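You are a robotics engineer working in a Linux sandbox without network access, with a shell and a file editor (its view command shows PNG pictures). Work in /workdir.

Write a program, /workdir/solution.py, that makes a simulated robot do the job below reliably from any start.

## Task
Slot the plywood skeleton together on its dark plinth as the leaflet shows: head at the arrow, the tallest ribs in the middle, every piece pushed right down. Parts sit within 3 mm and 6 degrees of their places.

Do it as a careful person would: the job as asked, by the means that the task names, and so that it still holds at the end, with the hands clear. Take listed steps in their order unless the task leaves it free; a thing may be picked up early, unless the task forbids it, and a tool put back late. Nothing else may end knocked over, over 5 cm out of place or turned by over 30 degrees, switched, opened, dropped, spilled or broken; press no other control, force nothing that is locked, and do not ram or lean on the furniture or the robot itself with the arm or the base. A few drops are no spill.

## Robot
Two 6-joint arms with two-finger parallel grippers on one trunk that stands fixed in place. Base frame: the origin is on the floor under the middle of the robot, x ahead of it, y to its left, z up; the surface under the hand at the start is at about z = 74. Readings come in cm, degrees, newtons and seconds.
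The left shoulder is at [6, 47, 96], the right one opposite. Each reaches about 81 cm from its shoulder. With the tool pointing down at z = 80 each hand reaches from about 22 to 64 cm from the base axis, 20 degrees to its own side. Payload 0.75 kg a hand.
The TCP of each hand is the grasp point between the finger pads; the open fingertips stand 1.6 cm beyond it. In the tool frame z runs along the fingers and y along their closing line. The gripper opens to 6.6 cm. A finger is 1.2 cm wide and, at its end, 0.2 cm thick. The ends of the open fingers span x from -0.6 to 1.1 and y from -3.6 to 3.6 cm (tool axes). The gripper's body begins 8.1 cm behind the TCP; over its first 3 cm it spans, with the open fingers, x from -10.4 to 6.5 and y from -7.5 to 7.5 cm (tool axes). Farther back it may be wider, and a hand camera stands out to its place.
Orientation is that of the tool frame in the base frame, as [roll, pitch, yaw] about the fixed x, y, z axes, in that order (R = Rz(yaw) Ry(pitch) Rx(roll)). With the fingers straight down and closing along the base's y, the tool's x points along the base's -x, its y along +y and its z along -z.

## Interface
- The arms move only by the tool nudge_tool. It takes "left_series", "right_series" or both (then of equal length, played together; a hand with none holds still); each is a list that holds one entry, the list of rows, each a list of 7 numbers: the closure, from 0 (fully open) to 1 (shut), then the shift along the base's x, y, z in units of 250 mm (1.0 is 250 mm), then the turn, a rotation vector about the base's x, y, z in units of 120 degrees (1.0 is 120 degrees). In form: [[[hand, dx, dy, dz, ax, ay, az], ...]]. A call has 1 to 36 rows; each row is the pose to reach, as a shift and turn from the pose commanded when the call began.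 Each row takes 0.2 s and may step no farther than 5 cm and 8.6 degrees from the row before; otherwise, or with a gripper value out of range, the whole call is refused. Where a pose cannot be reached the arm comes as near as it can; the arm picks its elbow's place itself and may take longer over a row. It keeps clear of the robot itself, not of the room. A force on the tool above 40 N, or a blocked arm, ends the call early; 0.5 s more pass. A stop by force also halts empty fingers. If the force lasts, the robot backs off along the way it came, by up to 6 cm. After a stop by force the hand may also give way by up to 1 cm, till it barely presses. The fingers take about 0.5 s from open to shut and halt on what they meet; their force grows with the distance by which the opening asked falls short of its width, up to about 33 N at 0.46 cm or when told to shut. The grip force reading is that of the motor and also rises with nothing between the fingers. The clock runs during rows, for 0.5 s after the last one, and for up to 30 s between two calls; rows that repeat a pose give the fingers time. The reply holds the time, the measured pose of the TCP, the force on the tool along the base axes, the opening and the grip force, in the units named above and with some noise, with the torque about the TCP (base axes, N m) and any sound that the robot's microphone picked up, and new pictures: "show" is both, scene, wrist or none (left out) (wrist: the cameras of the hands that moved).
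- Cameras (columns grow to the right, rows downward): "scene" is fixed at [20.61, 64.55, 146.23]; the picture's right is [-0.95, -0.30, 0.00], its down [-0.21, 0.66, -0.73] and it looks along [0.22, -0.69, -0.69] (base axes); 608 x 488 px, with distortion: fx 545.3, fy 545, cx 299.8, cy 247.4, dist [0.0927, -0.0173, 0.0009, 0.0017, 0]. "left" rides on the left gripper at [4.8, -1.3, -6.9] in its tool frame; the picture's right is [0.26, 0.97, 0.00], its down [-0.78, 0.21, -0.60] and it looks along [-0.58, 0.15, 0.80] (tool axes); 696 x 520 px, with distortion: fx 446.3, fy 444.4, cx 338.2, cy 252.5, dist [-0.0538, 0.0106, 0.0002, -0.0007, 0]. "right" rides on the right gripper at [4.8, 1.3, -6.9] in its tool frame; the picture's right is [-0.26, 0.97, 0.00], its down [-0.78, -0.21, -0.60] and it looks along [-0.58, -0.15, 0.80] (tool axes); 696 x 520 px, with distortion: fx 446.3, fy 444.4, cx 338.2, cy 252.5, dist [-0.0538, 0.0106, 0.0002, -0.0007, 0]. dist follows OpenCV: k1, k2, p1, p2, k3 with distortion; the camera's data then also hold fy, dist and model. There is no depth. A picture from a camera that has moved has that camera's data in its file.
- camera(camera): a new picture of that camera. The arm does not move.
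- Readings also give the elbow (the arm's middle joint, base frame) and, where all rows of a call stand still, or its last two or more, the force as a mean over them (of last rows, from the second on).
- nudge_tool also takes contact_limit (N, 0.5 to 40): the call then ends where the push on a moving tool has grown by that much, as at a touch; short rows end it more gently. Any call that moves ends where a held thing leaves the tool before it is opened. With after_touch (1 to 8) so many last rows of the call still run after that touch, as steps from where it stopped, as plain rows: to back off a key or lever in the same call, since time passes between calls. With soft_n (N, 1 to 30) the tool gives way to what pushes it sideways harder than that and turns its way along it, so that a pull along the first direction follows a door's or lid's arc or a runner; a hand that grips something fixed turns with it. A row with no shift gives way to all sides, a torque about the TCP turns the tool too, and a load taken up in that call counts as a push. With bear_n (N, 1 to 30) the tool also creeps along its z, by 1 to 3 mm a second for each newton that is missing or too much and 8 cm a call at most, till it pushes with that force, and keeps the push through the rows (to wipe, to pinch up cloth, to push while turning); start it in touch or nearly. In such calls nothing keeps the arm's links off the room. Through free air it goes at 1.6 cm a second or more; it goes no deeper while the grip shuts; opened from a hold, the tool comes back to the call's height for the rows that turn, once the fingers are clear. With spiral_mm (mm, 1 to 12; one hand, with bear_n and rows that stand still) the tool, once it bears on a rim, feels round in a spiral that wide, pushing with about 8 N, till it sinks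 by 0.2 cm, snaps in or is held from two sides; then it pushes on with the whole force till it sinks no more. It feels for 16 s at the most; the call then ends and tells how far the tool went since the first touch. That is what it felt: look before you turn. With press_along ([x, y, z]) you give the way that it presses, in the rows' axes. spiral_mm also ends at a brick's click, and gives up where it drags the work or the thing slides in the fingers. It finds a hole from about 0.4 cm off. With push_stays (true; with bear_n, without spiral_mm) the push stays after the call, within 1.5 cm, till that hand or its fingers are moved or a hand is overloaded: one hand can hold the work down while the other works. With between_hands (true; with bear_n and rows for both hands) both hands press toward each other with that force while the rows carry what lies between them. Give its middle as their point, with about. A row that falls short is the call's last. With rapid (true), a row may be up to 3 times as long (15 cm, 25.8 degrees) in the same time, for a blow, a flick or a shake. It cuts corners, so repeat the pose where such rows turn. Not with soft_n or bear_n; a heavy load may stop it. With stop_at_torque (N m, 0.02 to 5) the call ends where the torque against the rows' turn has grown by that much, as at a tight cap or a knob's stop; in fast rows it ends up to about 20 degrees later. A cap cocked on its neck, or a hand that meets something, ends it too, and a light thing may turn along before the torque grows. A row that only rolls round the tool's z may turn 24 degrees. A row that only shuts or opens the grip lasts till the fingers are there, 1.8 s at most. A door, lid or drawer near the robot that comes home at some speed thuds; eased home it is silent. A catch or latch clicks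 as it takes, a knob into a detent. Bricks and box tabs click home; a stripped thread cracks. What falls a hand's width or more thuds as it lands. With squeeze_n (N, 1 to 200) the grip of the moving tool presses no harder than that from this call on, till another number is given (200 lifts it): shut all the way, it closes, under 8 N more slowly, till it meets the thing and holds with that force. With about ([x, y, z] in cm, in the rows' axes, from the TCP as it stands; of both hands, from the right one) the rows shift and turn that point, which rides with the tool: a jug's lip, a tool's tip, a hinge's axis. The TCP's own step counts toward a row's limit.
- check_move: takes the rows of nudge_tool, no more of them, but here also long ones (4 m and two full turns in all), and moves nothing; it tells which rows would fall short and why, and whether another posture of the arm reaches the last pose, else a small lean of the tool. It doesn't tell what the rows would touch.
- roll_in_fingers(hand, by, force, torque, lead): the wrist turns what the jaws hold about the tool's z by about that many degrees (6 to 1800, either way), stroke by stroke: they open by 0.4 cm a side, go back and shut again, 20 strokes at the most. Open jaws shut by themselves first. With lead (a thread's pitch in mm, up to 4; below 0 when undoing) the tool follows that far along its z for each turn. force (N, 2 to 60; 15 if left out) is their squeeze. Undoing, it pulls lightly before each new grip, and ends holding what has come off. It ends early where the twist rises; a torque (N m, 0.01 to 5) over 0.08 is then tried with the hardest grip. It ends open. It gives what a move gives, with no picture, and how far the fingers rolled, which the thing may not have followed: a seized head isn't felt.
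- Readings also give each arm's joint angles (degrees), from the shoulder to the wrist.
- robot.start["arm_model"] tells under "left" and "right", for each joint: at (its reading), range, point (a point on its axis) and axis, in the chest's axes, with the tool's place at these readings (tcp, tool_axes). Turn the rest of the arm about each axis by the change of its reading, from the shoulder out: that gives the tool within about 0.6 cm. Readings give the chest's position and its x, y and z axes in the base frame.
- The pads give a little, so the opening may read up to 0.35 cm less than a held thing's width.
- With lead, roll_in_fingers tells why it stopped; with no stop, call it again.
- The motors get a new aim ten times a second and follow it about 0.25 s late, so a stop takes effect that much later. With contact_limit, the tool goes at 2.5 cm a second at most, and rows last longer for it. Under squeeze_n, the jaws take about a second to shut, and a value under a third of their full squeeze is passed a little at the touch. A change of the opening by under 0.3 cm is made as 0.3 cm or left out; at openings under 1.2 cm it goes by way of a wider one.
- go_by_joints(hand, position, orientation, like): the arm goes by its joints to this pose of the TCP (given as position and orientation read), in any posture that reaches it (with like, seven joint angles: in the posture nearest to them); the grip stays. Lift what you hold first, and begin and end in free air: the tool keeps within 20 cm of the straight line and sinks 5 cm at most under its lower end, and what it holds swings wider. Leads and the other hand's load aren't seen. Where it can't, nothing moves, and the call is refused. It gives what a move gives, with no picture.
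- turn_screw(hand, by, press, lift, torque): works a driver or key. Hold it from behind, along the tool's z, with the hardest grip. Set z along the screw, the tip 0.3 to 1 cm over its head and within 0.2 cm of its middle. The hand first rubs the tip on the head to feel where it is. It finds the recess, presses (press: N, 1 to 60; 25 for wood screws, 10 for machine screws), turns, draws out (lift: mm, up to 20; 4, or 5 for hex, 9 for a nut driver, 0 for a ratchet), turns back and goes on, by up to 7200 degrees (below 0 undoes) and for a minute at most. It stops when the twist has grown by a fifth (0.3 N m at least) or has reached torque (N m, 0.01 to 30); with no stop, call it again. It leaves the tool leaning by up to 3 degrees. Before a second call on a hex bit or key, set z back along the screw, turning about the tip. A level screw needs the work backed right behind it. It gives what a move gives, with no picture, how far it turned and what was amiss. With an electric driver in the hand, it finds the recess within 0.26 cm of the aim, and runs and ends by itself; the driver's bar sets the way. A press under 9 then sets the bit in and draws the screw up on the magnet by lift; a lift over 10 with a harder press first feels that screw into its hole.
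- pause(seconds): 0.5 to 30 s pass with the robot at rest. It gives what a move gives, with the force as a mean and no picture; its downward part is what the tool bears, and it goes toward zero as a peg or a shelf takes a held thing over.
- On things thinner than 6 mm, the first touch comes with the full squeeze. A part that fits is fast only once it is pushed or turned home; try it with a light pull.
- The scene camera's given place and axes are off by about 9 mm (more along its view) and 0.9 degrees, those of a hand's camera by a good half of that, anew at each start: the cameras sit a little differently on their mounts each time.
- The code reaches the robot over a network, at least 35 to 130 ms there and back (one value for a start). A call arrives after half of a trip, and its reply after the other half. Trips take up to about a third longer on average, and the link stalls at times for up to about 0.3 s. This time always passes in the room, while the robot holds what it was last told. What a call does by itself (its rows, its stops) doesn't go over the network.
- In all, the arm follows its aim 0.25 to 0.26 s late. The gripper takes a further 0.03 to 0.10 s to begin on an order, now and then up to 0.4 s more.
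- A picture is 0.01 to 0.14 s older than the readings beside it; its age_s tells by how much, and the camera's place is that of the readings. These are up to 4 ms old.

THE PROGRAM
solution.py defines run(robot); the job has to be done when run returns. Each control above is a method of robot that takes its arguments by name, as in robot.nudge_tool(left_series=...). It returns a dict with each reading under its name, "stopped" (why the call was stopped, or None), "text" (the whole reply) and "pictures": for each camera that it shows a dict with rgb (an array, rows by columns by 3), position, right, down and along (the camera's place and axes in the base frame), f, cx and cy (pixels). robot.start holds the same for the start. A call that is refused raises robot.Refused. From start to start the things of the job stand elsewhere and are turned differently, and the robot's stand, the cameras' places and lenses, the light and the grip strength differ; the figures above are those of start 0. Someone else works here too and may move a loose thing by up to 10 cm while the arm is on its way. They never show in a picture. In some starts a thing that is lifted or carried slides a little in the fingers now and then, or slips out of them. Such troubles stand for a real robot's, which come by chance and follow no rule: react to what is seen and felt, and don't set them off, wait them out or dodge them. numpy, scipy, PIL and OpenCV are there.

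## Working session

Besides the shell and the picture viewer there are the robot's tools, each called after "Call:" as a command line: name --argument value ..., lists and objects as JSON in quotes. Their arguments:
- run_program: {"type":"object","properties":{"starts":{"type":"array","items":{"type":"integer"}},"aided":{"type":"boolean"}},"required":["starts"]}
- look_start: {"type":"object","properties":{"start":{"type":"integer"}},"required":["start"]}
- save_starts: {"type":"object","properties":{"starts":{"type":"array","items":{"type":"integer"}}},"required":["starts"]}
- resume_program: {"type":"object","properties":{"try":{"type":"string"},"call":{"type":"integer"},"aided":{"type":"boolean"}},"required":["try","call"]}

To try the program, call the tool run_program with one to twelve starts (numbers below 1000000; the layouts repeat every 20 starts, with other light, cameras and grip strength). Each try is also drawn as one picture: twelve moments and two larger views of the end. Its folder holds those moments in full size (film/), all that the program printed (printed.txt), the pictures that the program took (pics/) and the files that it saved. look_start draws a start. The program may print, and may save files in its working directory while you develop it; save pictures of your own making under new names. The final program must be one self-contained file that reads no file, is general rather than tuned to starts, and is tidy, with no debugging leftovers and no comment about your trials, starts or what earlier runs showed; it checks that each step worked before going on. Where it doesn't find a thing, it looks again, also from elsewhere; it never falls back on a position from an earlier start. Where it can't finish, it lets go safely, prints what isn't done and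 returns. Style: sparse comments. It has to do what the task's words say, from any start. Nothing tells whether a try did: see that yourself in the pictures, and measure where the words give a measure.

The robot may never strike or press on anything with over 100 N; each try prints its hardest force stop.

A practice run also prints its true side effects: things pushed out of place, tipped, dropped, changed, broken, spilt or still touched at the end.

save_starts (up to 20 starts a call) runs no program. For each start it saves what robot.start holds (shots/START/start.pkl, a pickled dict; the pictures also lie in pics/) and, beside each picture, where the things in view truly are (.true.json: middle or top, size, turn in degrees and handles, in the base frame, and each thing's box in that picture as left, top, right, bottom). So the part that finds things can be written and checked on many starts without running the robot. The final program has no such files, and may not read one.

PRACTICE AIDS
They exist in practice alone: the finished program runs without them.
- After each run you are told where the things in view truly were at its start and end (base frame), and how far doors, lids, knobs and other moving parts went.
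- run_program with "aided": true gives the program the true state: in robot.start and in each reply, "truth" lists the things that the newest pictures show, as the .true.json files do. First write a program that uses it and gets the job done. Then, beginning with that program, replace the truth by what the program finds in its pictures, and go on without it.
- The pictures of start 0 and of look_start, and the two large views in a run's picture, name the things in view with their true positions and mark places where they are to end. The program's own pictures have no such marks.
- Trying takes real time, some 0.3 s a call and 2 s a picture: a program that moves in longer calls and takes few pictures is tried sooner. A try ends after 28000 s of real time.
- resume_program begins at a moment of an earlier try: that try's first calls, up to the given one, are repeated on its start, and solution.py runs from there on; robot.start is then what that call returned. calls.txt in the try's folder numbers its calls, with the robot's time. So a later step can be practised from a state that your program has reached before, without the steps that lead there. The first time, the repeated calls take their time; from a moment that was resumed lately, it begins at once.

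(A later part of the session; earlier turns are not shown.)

View /workdir/tmp/scenes0.png

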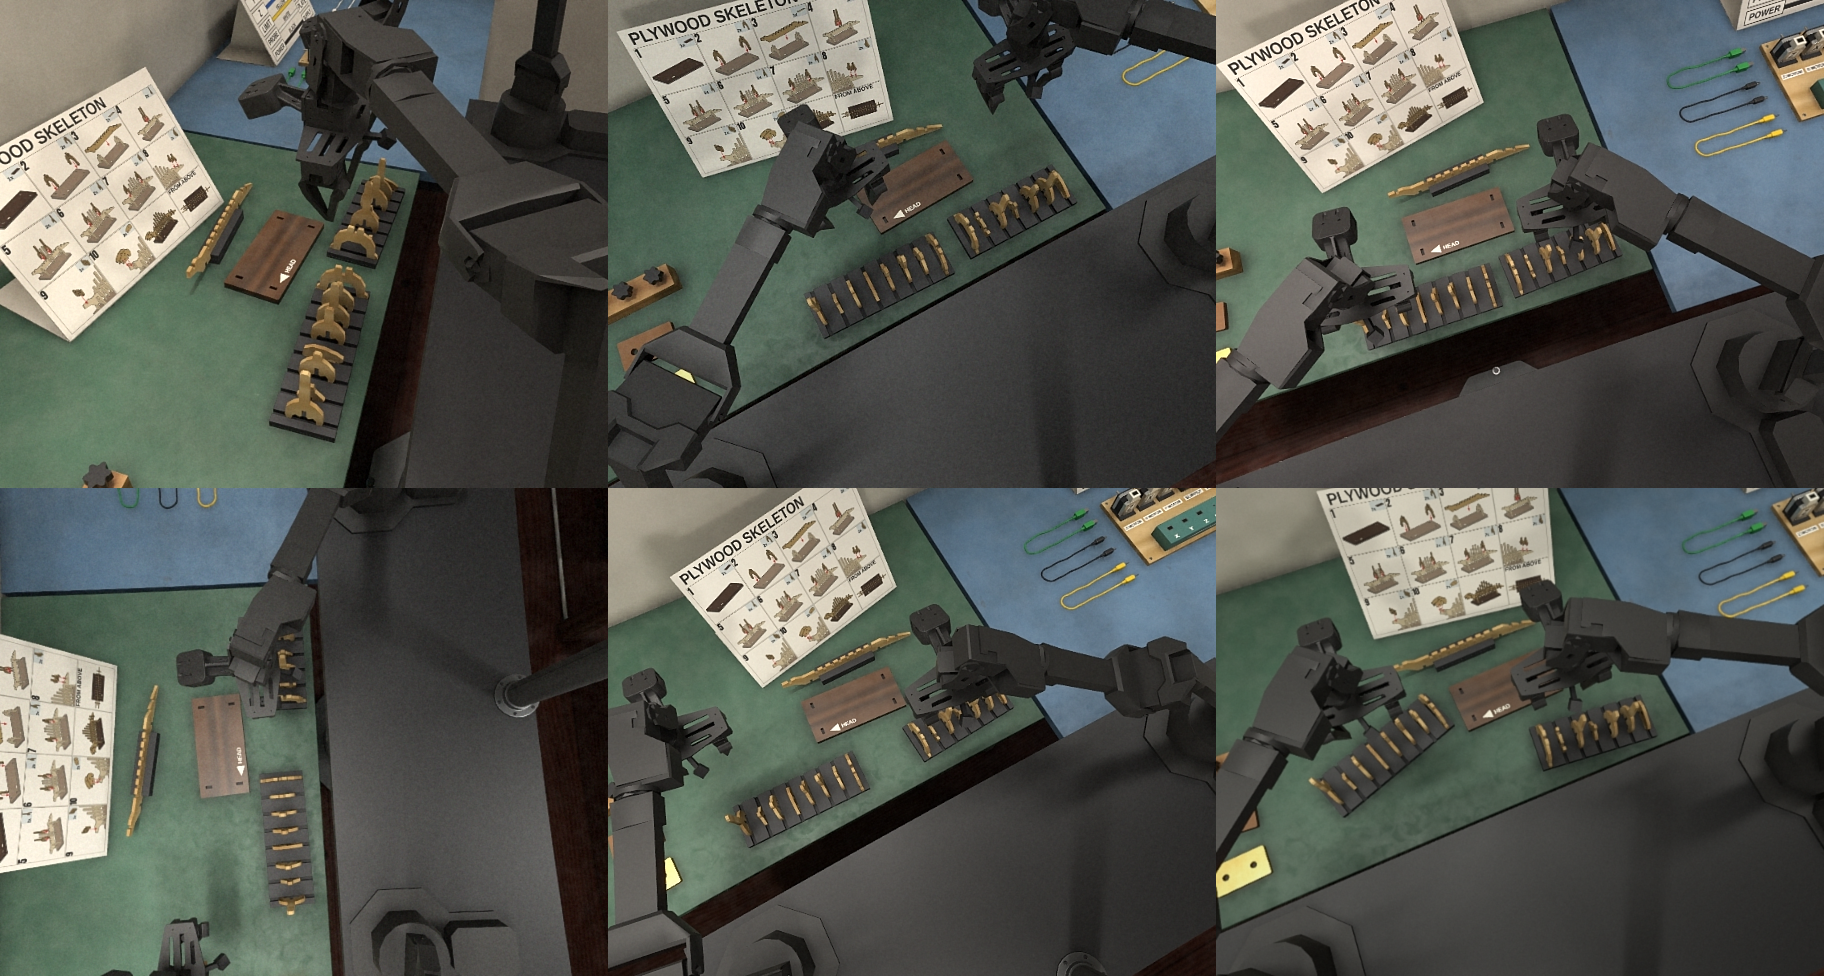

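```bash
cd /workdir; python3 -c "
import json,glob
for s in range(20):
    T={}
    for c in ['scene','left','right']:
        for t in json.load(open(f'shots/{s}/pics/000_{c}.true.json'))['things']:
            T[(t['name'],tuple(t['centre']))]=t
    L=list(T.values())
    f=lambda n:[(t['centre'][:2],t['yaw']) for t in L if t['name']==n]
    print(s,len(L),'pl',f('dark plinth'),'bb',f('backbone'),'legs',f('pair of legs'),'sk',f('skull half'),'neck',f('neck crosspiece'), set(t['name'] for t in L)-{'dark plinth','backbone','pair of legs','skull half','neck crosspiece','tail bone','tall rib','short rib','tallest rib','shortest rib'})
"
```

```text
0 16 pl [([47.2, -5.7], -96.0)] bb [([59.1, -8.3], -88.0)] legs [([32.9, 1.0], -89.0), ([33.2, -9.5], -94.0)] sk [([32.5, 15.4], 1.0)] neck [([33.0, -13.1], -94.0)] set()
1 16 pl [([42.8, -9.0], -87.0)] bb [([53.8, -4.4], -95.0)] legs [([27.5, -5.7], -92.0), ([28.4, -13.0], -90.0)] sk [([27.9, 8.7], -2.0)] neck [([28.4, -16.6], -90.0)] set()
2 16 pl [([51.9, -4.1], -89.0)] bb [([63.2, -8.5], -83.0)] legs [([36.8, -6.5], -90.0), ([37.6, -12.2], -86.0)] sk [([36.8, 7.9], 0.0)] neck [([37.9, -15.8], -86.0)] set()
3 16 pl [([41.6, 5.8], -86.0)] bb [([58.0, 7.8], -99.0)] legs [([28.4, 14.2], -88.0), ([26.5, -3.1], -90.0)] sk [([27.8, 28.6], 2.0)] neck [([26.5, -6.7], -90.0)] set()
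4 16 pl [([48.8, 11.8], -94.0)] bb [([58.8, 7.8], -90.0)] legs [([34.0, 19.0], -92.0), ([33.5, 2.7], -87.0)] sk [([34.4, 33.3], -2.0)] neck [([33.7, -0.9], -87.0)] set()
5 16 pl [([43.5, -4.3], -87.0)] bb [([55.5, -0.1], -88.0)] legs [([44.1, 11.9], -70.0), ([28.4, -6.4], -95.0)] sk [([39.1, 25.4], 20.0)] neck [([28.1, -10.0], -95.0)] set()
6 16 pl [([48.3, -4.2], -85.0)] bb [([59.2, -3.1], -84.0)] legs [([33.5, 0.4], -95.0), ([33.2, -9.5], -94.0)] sk [([34.6, 14.7], -5.0)] neck [([32.9, -13.1], -94.0)] set()
7 16 pl [([42.2, 5.4], -97.0)] bb [([55.4, 12.6], -104.0)] legs [([28.3, 11.6], -90.0), ([27.4, -3.0], -93.0)] sk [([28.4, 26.0], 0.0)] neck [([27.2, -6.6], -93.0)] set()
8 16 pl [([43.3, 5.8], -97.0)] bb [([56.4, 4.8], -87.0)] legs [([26.5, 12.1], -93.0), ([27.0, 3.8], -85.0)] sk [([27.2, 26.4], -3.0)] neck [([27.2, 0.2], -85.0)] set()
9 16 pl [([47.5, -13.7], -99.0)] bb [([58.8, -12.2], -90.0)] legs [([33.4, -2.1], -91.0), ([32.0, -9.8], -91.0)] sk [([33.7, 12.3], -1.0)] neck [([31.9, -13.4], -91.0)] set()
10 16 pl [([48.8, -6.3], -95.0)] bb [([60.0, -12.3], -93.0)] legs [([32.4, -8.4], -94.0), ([34.9, -20.5], -92.0)] sk [([33.4, 6.0], -4.0)] neck [([34.8, -24.1], -92.0)] set()
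11 16 pl [([48.1, -12.0], -82.0)] bb [([59.8, -4.4], -82.0)] legs [([32.9, -5.4], -89.0), ([34.7, -12.2], -98.0)] sk [([32.5, 9.0], 1.0)] neck [([34.2, -15.8], -98.0)] set()
12 16 pl [([42.1, 0.5], -83.0)] bb [([55.0, 3.6], -85.0)] legs [([28.2, 0.8], -91.0), ([27.1, -8.2], -89.0)] sk [([28.5, 15.2], -1.0)] neck [([27.2, -11.8], -89.0)] set()
13 16 pl [([48.2, 7.3], -98.0)] bb [([59.3, 7.6], -92.0)] legs [([32.0, 6.2], -89.0), ([32.3, 0.5], -92.0)] sk [([31.6, 20.6], 1.0)] neck [([32.2, -3.1], -92.0)] set()
14 16 pl [([47.9, -4.1], -90.0)] bb [([58.6, 5.4], -96.0)] legs [([34.2, 5.7], -92.0), ([34.4, -10.5], -90.0)] sk [([34.7, 20.1], -2.0)] neck [([34.4, -14.1], -90.0)] set()
15 16 pl [([47.5, -8.0], -93.0)] bb [([60.0, -10.7], -96.0)] legs [([34.9, -5.4], -85.0), ([33.5, -11.8], -88.0)] sk [([33.5, 9.0], 5.0)] neck [([33.7, -15.4], -88.0)] set()
16 16 pl [([42.6, -4.6], -100.0)] bb [([54.4, 0.1], -97.0)] legs [([27.9, 6.4], -87.0), ([28.2, -4.8], -94.0)] sk [([27.0, 20.8], 3.0)] neck [([27.9, -8.4], -94.0)] set()
17 16 pl [([43.9, 1.1], -94.0)] bb [([55.8, 6.8], -91.0)] legs [([30.7, 7.1], -84.0), ([28.1, -0.7], -92.0)] sk [([29.2, 21.5], 6.0)] neck [([27.9, -4.3], -92.0)] set()
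18 16 pl [([47.5, 2.0], -98.0)] bb [([59.3, 3.3], -93.0)] legs [([32.2, 8.5], -90.0), ([32.2, 0.4], -91.0)] sk [([32.1, 22.9], 0.0)] neck [([32.1, -3.2], -91.0)] set()
19 16 pl [([42.2, -6.1], -82.0)] bb [([56.1, -8.4], -102.0)] legs [([28.8, -5.3], -86.0), ([27.0, -19.9], -87.0)] sk [([27.7, 9.1], 4.0)] neck [([27.2, -23.5], -87.0)] set()
```

Call:
look_start --start 4

```text
time_s: 0.0
left_position: [41.54, 39.75, 101.91]
left_orientation: [-180.0, -0.5, 179.9]
left_contact_force: [1.3, 0.4, 0.5]
left_moment: [0.01, -0.03, -0.02]
left_finger_gap: 6.6
left_grasp_force: 0.1
left_joint angles: [11.5, 1.5, 0.0, 96.1, 0.1, 83.0, 11.4]
left_elbow: [12.61, 45.7, 125.82]
right_position: [29.0, -0.78, 107.33]
right_orientation: [-179.4, -0.3, -179.9]
right_contact_force: [1.2, 1.2, 1.5]
right_moment: [-0.22, 0.15, -0.01]
right_finger_gap: 6.6
right_grasp_force: 0.1
right_joint angles: [63.5, 46.6, 0.0, 13.3, 0.1, 120.8, 63.4]
right_elbow: [17.48, -23.81, 112.3]
chest position: [0.0, -0.01, 96.0]
chest axes: [[1.0, 0.0, 0.0], [0.0, 1.0, 0.0], [0.0, 0.0, 1.0]]
pictures: runs/002_start4/pics/000_scene.png, runs/002_start4/pics/000_right.png, runs/002_start4/pics/000_left.png
```

```bash
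cd /workdir; python3 -c "
from PIL import Image
for c in ['left','right']:
  for k in range(0,12,6):
    W=Image.new('RGB',(696*3,520*2))
    for i in range(6):
        if k+i<20: W.paste(Image.open(f'shots/{k+i}/pics/000_{c}.png'),(696*(i%3),520*(i//3)))
    W.save(f'tmp/{c}{k}.png')
"
```

```text
(no output)
```

View /workdir/runs/002_start4/pics/000_scene.png

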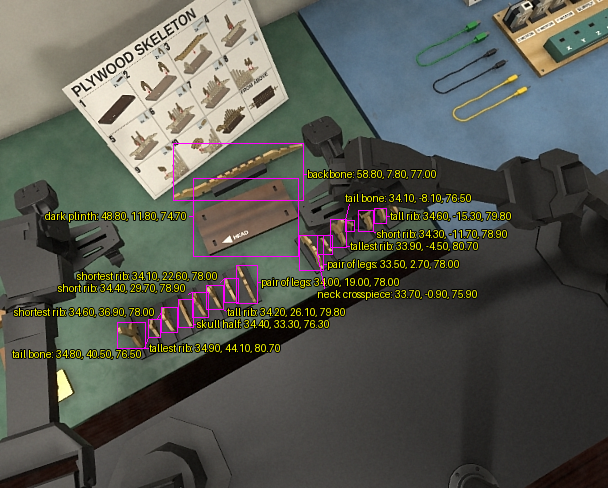

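View /workdir/tmp/right0.png

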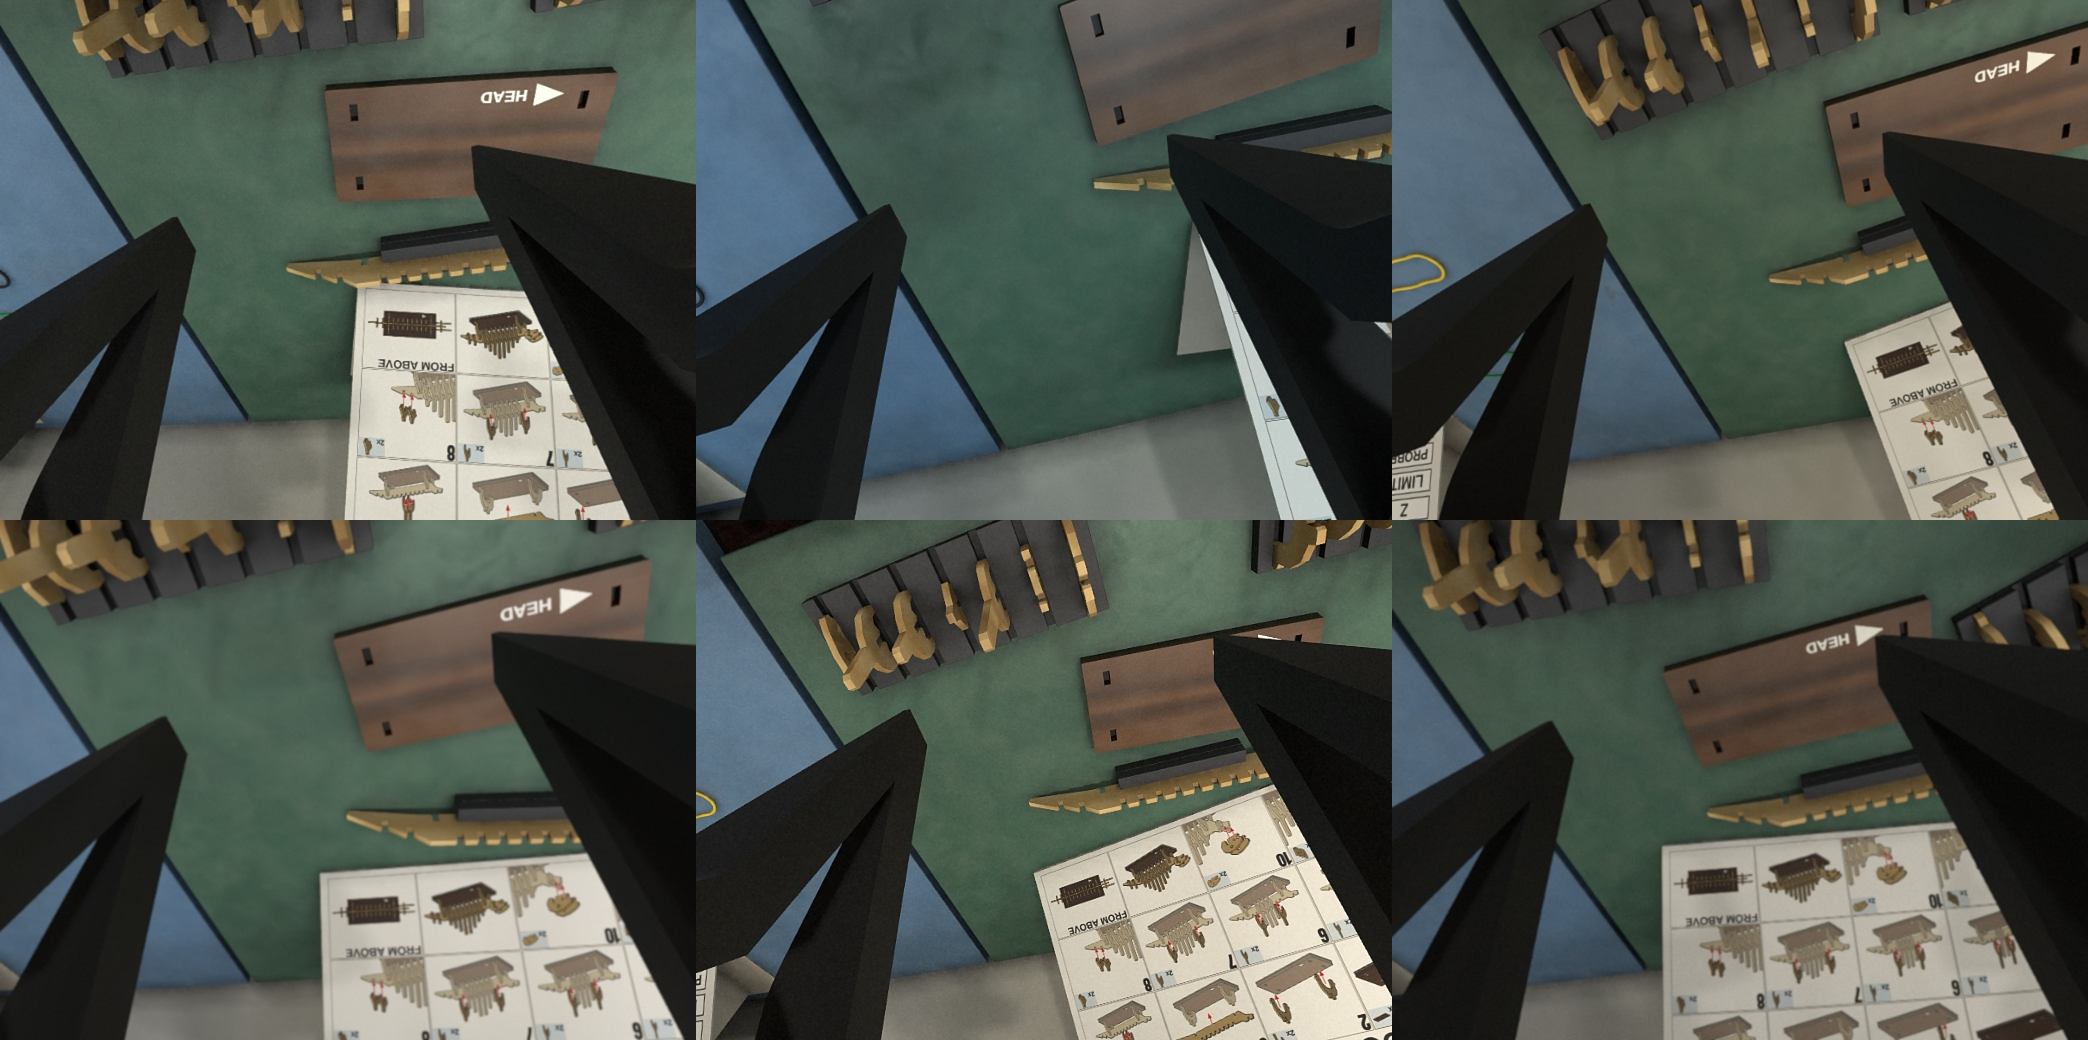

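```bash
cd /workdir; mkdir -p dev; cat > dev/base.py <<'EOF'
import numpy as np, cv2, pickle, time
from scipy.spatial.transform import Rotation as Rot

DOWN = np.diag([-1.0, 1.0, -1.0])
def rv(v): return Rot.from_rotvec(np.radians(v)).as_matrix()
def logr(R): return np.degrees(Rot.from_matrix(R).as_rotvec())
def rz(a): return rv([0, 0, a])
def ry(a): return rv([0, a, 0])
def rx(a): return rv([a, 0, 0])

LOG = []
class Arm:
    def __init__(s, robot, side):
        s.robot, s.side, s.grip = robot, side, 0.0
        s.take(robot.start)
    def take(s, r):
        s.r = r
        s.p = np.array(r[s.side + '_position'], float)
        s.R = Rot.from_euler('xyz', r[s.side + '_orientation'], degrees=True).as_matrix()
        s.gap = r[s.side + '_finger_gap']
        s.f = np.array(r[s.side + '_contact_force'])
    def shift(s, d, w=(0, 0, 0), step=3.0, turn=6.0, grip=None, hold=0, tag='', **kw):
        d, w = np.array(d, float), np.array(w, float)
        if grip is not None: s.grip = grip
        n = int(max(1, np.ceil(np.linalg.norm(d) / step), np.ceil(np.linalg.norm(w) / turn)))
        rows = [[s.grip, *(d * min(1, (i + 1) / n) / 25), *(w * min(1, (i + 1) / n) / 120)] for i in range(n + hold)]
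        rows = [[float(x) for x in r] for r in rows]
        r = s.robot.nudge_tool(**{s.side + '_series': [rows]}, **kw)
        s.take(r)
        LOG.append(dict(tag=tag, side=s.side, d=d, w=w, kw=kw, r=r))
        print(tag, s.side, np.round(d, 2), np.round(w, 1), '->', s.p, r[s.side + '_orientation'], s.f, s.gap, r['stopped'])
        return r
    def goto(s, p, R, **kw):
        return s.shift(np.array(p) - s.p, logr(R @ s.R.T), **kw)
    def look(s, tag=''):
        r = s.robot.camera(camera=s.side)
        LOG.append(dict(tag=tag, side=s.side, r=r))
        return r
def save():
    pickle.dump(LOG, open('log.pkl', 'wb'))
EOF
cat > dev/e1.py <<'EOF'
def run(robot):
    L, R = Arm(robot, 'left'), Arm(robot, 'right')
    try:
        R.goto([30, -35, 105], DOWN)
        for (p, a, yaw) in [([48, 12, 100], -25, 0), ([54, 18, 94], -25, 10), ([55, 8, 94], -25, 10), ([56, -2, 94], -25, 10),([56, 18, 88], -25, 10), ([56, 8, 88], -25, 10), ([57, -2, 89], -25, 10)]:
            L.goto(p, rz(yaw - 15) @ ry(a) @ DOWN, grip=0.0, show='wrist', hold=2)
        r = L.look()
        print(r.keys()); print(r['text'])
        print(r['truth'])
    finally:
        save()
EOF
cat dev/base.py dev/e1.py > solution.py
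```

```text
(no output)
```

Call:
run_program --starts '[0]' --aided true

```text
start 0: the program ran to its end; ended at 14 s after 9 calls; force stops 0; side effects: none; picture: runs/003_start0/film.png
truly, at the start (base frame, cm): dark plinth middle [47.2, -5.7, 74.7], turned -96.0 degrees; pair of legs middle [32.9, 1.0, 78.0], turned -89.0 degrees; pair of legs middle [33.2, -9.5, 78.0], turned -94.0 degrees; backbone middle [59.1, -8.3, 77.0], turned -88.0 degrees; shortest rib middle [32.4, 19.0, 78.0], turned -89.0 degrees; short rib middle [32.3, -23.9, 78.9], turned -94.0 degrees; tall rib middle [32.7, 8.2, 79.8], turned -89.0 degrees; tallest rib middle [32.3, 26.2, 80.7], turned -89.0 degrees; tallest rib middle [32.7, -16.7, 80.7], turned -94.0 degrees; tall rib middle [32.0, -27.5, 79.8], turned -94.0 degrees; short rib middle [32.6, 11.8, 78.9], turned -89.0 degrees; shortest rib middle [32.8, 4.6, 78.0], turned -89.0 degrees; tail bone middle [32.3, 22.6, 76.5], turned -89.0 degrees; tail bone middle [32.5, -20.3, 76.5], turned -94.0 degrees; neck crosspiece middle [33.0, -13.1, 75.9], turned -94.0 degrees; skull half middle [32.5, 15.4, 76.3], turned 1.0 degrees
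truly, at the end (base frame, cm): dark plinth middle [47.2, -5.7, 74.7], turned -96.0 degrees; pair of legs middle [33.2, -9.5, 78.0], turned -94.0 degrees; backbone middle [59.1, -8.3, 77.0], turned -88.0 degrees; shortest rib middle [32.4, 19.0, 78.0], turned -89.0 degrees; short rib middle [32.3, -23.9, 78.9], turned -94.0 degrees; tall rib middle [32.7, 8.2, 79.8], turned -89.0 degrees; tallest rib middle [32.3, 26.2, 80.7], turned -89.0 degrees; tallest rib middle [32.7, -16.7, 80.7], turned -94.0 degrees; tall rib middle [32.0, -27.5, 79.8], turned -94.0 degrees; short rib middle [32.6, 11.8, 78.9], turned -89.0 degrees; tail bone middle [32.3, 22.6, 76.5], turned -89.0 degrees; tail bone middle [32.5, -20.3, 76.5], turned -94.0 degrees; neck crosspiece middle [33.0, -13.1, 75.9], turned -94.0 degrees; skull half middle [32.5, 15.4, 76.3], turned 1.0 degrees; skull half middle [31.8, -31.1, 76.3], turned -4.0 degrees; grooved holder middle [59.0, -7.1, 75.2], turned -88.0 degrees
] -> [55.15 17.99 88.04] [-179.7, 24.5, 175.2] [-1.1 -0.4 -5.4] 6.61 None
 left [ 0.85 -9.99 -0.04] [ 0.2 -0.5 -0.1] -> [56.5   8.09 90.33] [-178.8, 26.9, 175.3] [-11.3  11.   -0.4] 6.61 None
 left [  0.5  -10.09  -1.33] [1.2 1.8 0.2] -> [56.99  4.04 90.01] [-178.9, 26.6, 175.8] [-3.6  3.9  1.7] 6.61 None
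dict_keys(['stopped', 'text', 'taken', 'truth', 'pictures'])
taken
[{'name': 'dark plinth', 'centre': [47.2, -5.7, 74.7], 'size': [22.4, 10.8, 1.4], 'yaw': -96.0, 'tilt': 0, 'foot_top_z': [74.0, 75.4]}, {'name': 'pair of legs', 'centre': [32.9, 1.0, 78.0], 'size': [0.6, 9.4, 7.1], 'yaw': -89.0, 'tilt': 0, 'foot_top_z': [74.5, 81.6]}, {'name': 'pair of legs', 'centre': [33.2, -9.5, 78.0], 'size': [0.6, 9.4, 7.1], 'yaw': -94.0, 'tilt': 0, 'foot_top_z': [74.5, 81.6]}, {'name': 'backbone', 'centre': [59.1, -8.3, 77.0], 'size': [33.2, 0.6, 5.5], 'yaw': -88.0, 'tilt': 0, 'foot_top_z': [74.3, 79.8]}, {'name': 'shortest rib', 'centre': [32.4, 19.0, 78.0], 'size': [0.6, 5.6, 7.0], 'yaw': -89.0, 'tilt': 0, 'foot_top_z': [74.5, 81.5]}, {'name': 'short rib', 'centre': [32.3, -23.9, 78.9], 'size': [0.6, 5.6, 8.8], 'yaw': -94.0, 'tilt': 0, 'foot_top_z': [74.5, 83.3]}, {'name': 'tall rib', 'centre': [32.7, 8.2, 79.8], 'size': [0.6, 5.6, 10.6], 'yaw': -89.0, 'tilt': 0, 'foot_top_z': [74.5, 85.1]}, {'name': 'tallest rib', 'centre': [32.3, 26.2, 80.7], 'size': [0.6, 5.6, 12.4], 'yaw': -89.0, 'tilt': 0, 'foot_top_z': [74.5, 86.9]}, {'name': 'tallest rib', 'centre': [32.7, -16.7, 80.7], 'size': [0.6, 5.6, 12.4], 'yaw': -94.0, 'tilt': 0, 'foot_top_z': [74.5, 86.9]}, {'name': 'tall rib', 'centre': [32.0, -27.5, 79.8], 'size': [0.6, 5.6, 10.6], 'yaw': -94.0, 'tilt': 0, 'foot_top_z': [74.5, 85.1]}, {'name': 'short rib', 'centre': [32.6, 11.8, 78.9], 'size': [0.6, 5.6, 8.8], 'yaw': -89.0, 'tilt': 0, 'foot_top_z': [74.5, 83.3]}, {'name': 'shortest rib', 'centre': [32.8, 4.6, 78.0], 'size': [0.6, 5.6, 7.0], 'yaw': -89.0, 'tilt': 0, 'foot_top_z': [74.5, 81.5]}, {'name': 'tail bone', 'centre': [32.3, 22.6, 76.5], 'size': [0.6, 4.2, 4.1], 'yaw': -89.0, 'tilt': 0, 'foot_top_z': [74.5, 78.6]}, {'name':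 'tail bone', 'centre': [32.5, -20.3, 76.5], 'size': [0.6, 4.2, 4.1], 'yaw': -94.0, 'tilt': 0, 'foot_top_z': [74.5, 78.6]}, {'name': 'neck crosspiece', 'centre': [33.0, -13.1, 75.9], 'size': [0.6, 5.0, 2.8], 'yaw': -94.0, 'tilt': 0, 'foot_top_z': [74.5, 77.3]}, {'name': 'skull half', 'centre': [32.5, 15.4, 76.3], 'size': [6.5, 0.6, 3.6], 'yaw': 1.0, 'tilt': 0, 'foot_top_z': [74.5, 78.1]}]
```

```bash
cd /workdir; ls -R runs/003_start0 | head -60; cat runs/003_start0/printed.txt | cut -c1-200; cat runs/003_start0/calls.txt | cut -c1-200
```

```text
runs/003_start0:
calls.txt
film
film.png
log.pkl
pics
printed.txt
solution.py

runs/003_start0/film:
00_0s.png
01_0s.png
02_6s.png
03_6s.png
04_6s.png
05_6s.png
06_13s.png
07_13s.png
08_13s.png
09_13s.png
10_14s.png
11_14s.png

runs/003_start0/pics:
000_left.json
000_left.png
000_right.json
000_right.png
000_scene.json
000_scene.png
002_left.json
002_left.png
003_left.json
003_left.png
005_left.json
005_left.png
006_left.json
006_left.png
007_left.json
007_left.png
008_left.json
008_left.png
010_left.json
010_left.png
011_left.json
011_left.png
 right [ -3.14 -22.65   1.27] [ 0.5 -0.6 -0.1] -> [ 30.19 -34.64 105.36] [179.7, -0.2, 179.9] [9.5 5.4 3. ] 6.61 None
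 left [14.89 -0.75 -5.52] [ -4.  -25.3 -14.8] -> [ 47.73  12.08 100.44] [-179.0, 25.3, 165.2] [ 1.1 -2.3  5.7] 6.61 None
 left [ 6.27  5.92 -6.44] [ 0.9  0.1 10.2] -> [54.   17.92 94.19] [179.8, 24.9, 174.7] [ 3.5 -2.3  5.1] 6.61 None
 left [ 1.   -9.92 -0.19] [-0.2 -0.1  0.2] -> [55.21  8.28 93.22] [179.4, 24.4, 174.6] [-16.3  18.6  -3.6] 6.61 None
 left [  0.79 -10.28   0.78] [-0.6 -0.5  0.1] -> [55.47  4.97 91.28] [178.3, 23.3, 174.5] [ 7.3 -6.2 -1.9] 6.61 None
 left [ 0.53 13.03 -3.28] [-1.7 -1.6 -0.2] -> [55.15 17.99 88.04] [-179.7, 24.5, 175.2] [-1.1 -0.4 -5.4] 6.61 None
 left [ 0.85 -9.99 -0.04] [ 0.2 -0.5 -0.1] -> [56.5   8.09 90.33] [-178.8, 26.9, 175.3] [-11.3  11.   -0.4] 6.61 None
 left [  0.5  -10.09  -1.33] [1.2 1.8 0.2] -> [56.99  4.04 90.01] [-178.9, 26.6, 175.8] [-3.6  3.9  1.7] 6.61 None
dict_keys(['stopped', 'text', 'taken', 'truth', 'pictures'])
taken
[{'name': 'dark plinth', 'centre': [47.2, -5.7, 74.7], 'size': [22.4, 10.8, 1.4], 'yaw': -96.0, 'tilt': 0, 'foot_top_z': [74.0, 75.4]}, {'name': 'pair of legs', 'centre': [32.9, 1.0, 78.0], 'size': [0
1 2.2 s nudge_tool
2 4.3 s nudge_tool
3 6.1 s nudge_tool
4 7.8 s nudge_tool
5 8.9 s nudge_tool
6 11.0 s nudge_tool
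7 12.8 s nudge_tool
8 13.8 s nudge_tool
9 13.9 s camera
```

View /workdir/runs/003_start0/film.png

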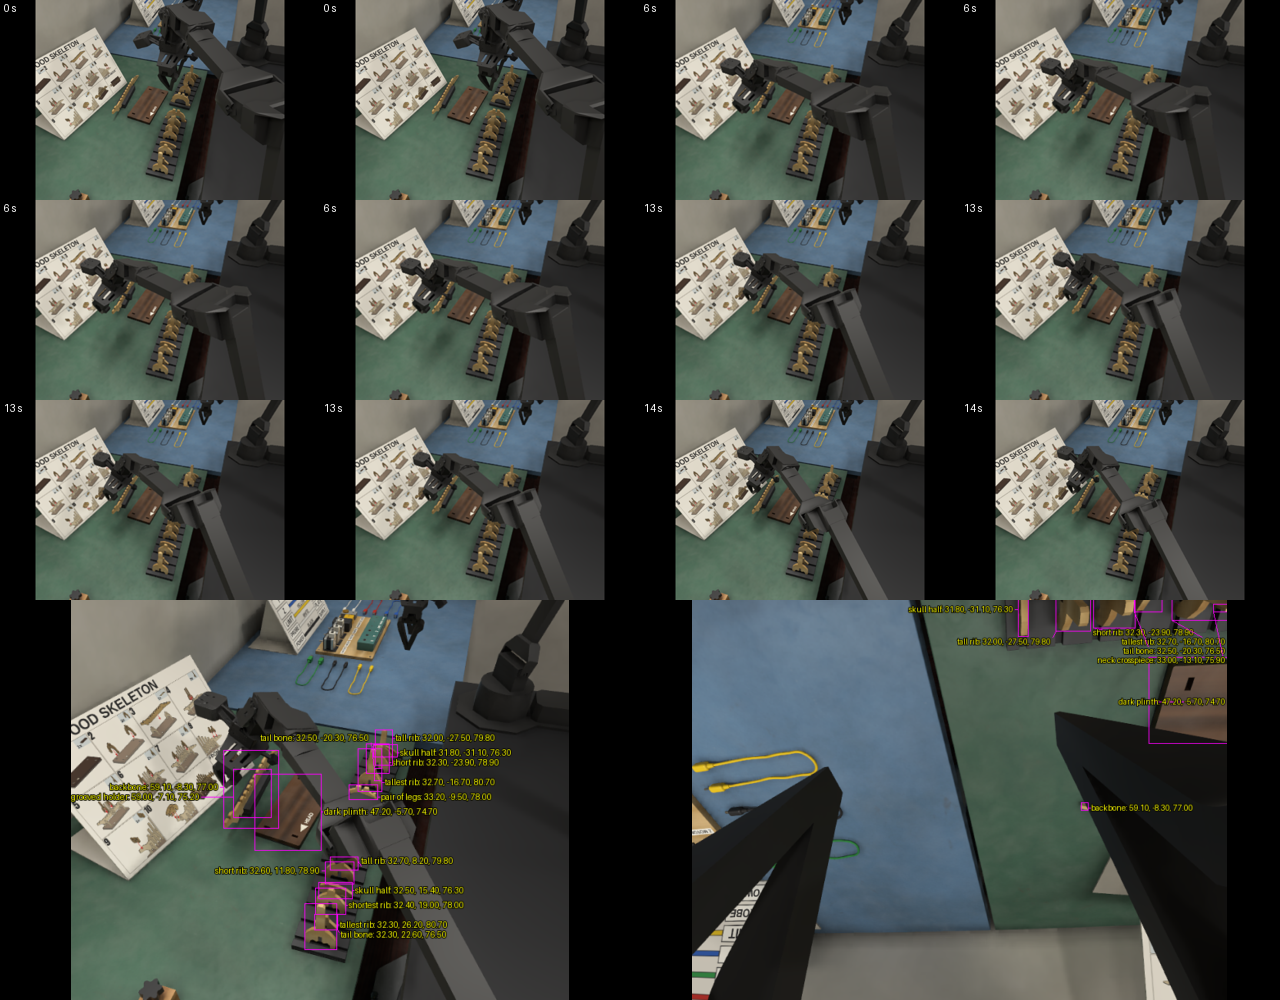

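```bash
cd /workdir; python3 -c "
from PIL import Image
W=Image.new('RGB',(696*3,520*2))
for i,n in enumerate(['002','003','005','006','007','008']):
    W.paste(Image.open(f'runs/003_start0/pics/{n}_left.png').rotate(180),(696*(i%3),520*(i//3)))
W.save('tmp/a.png')
"
```

```text
(no output)
```

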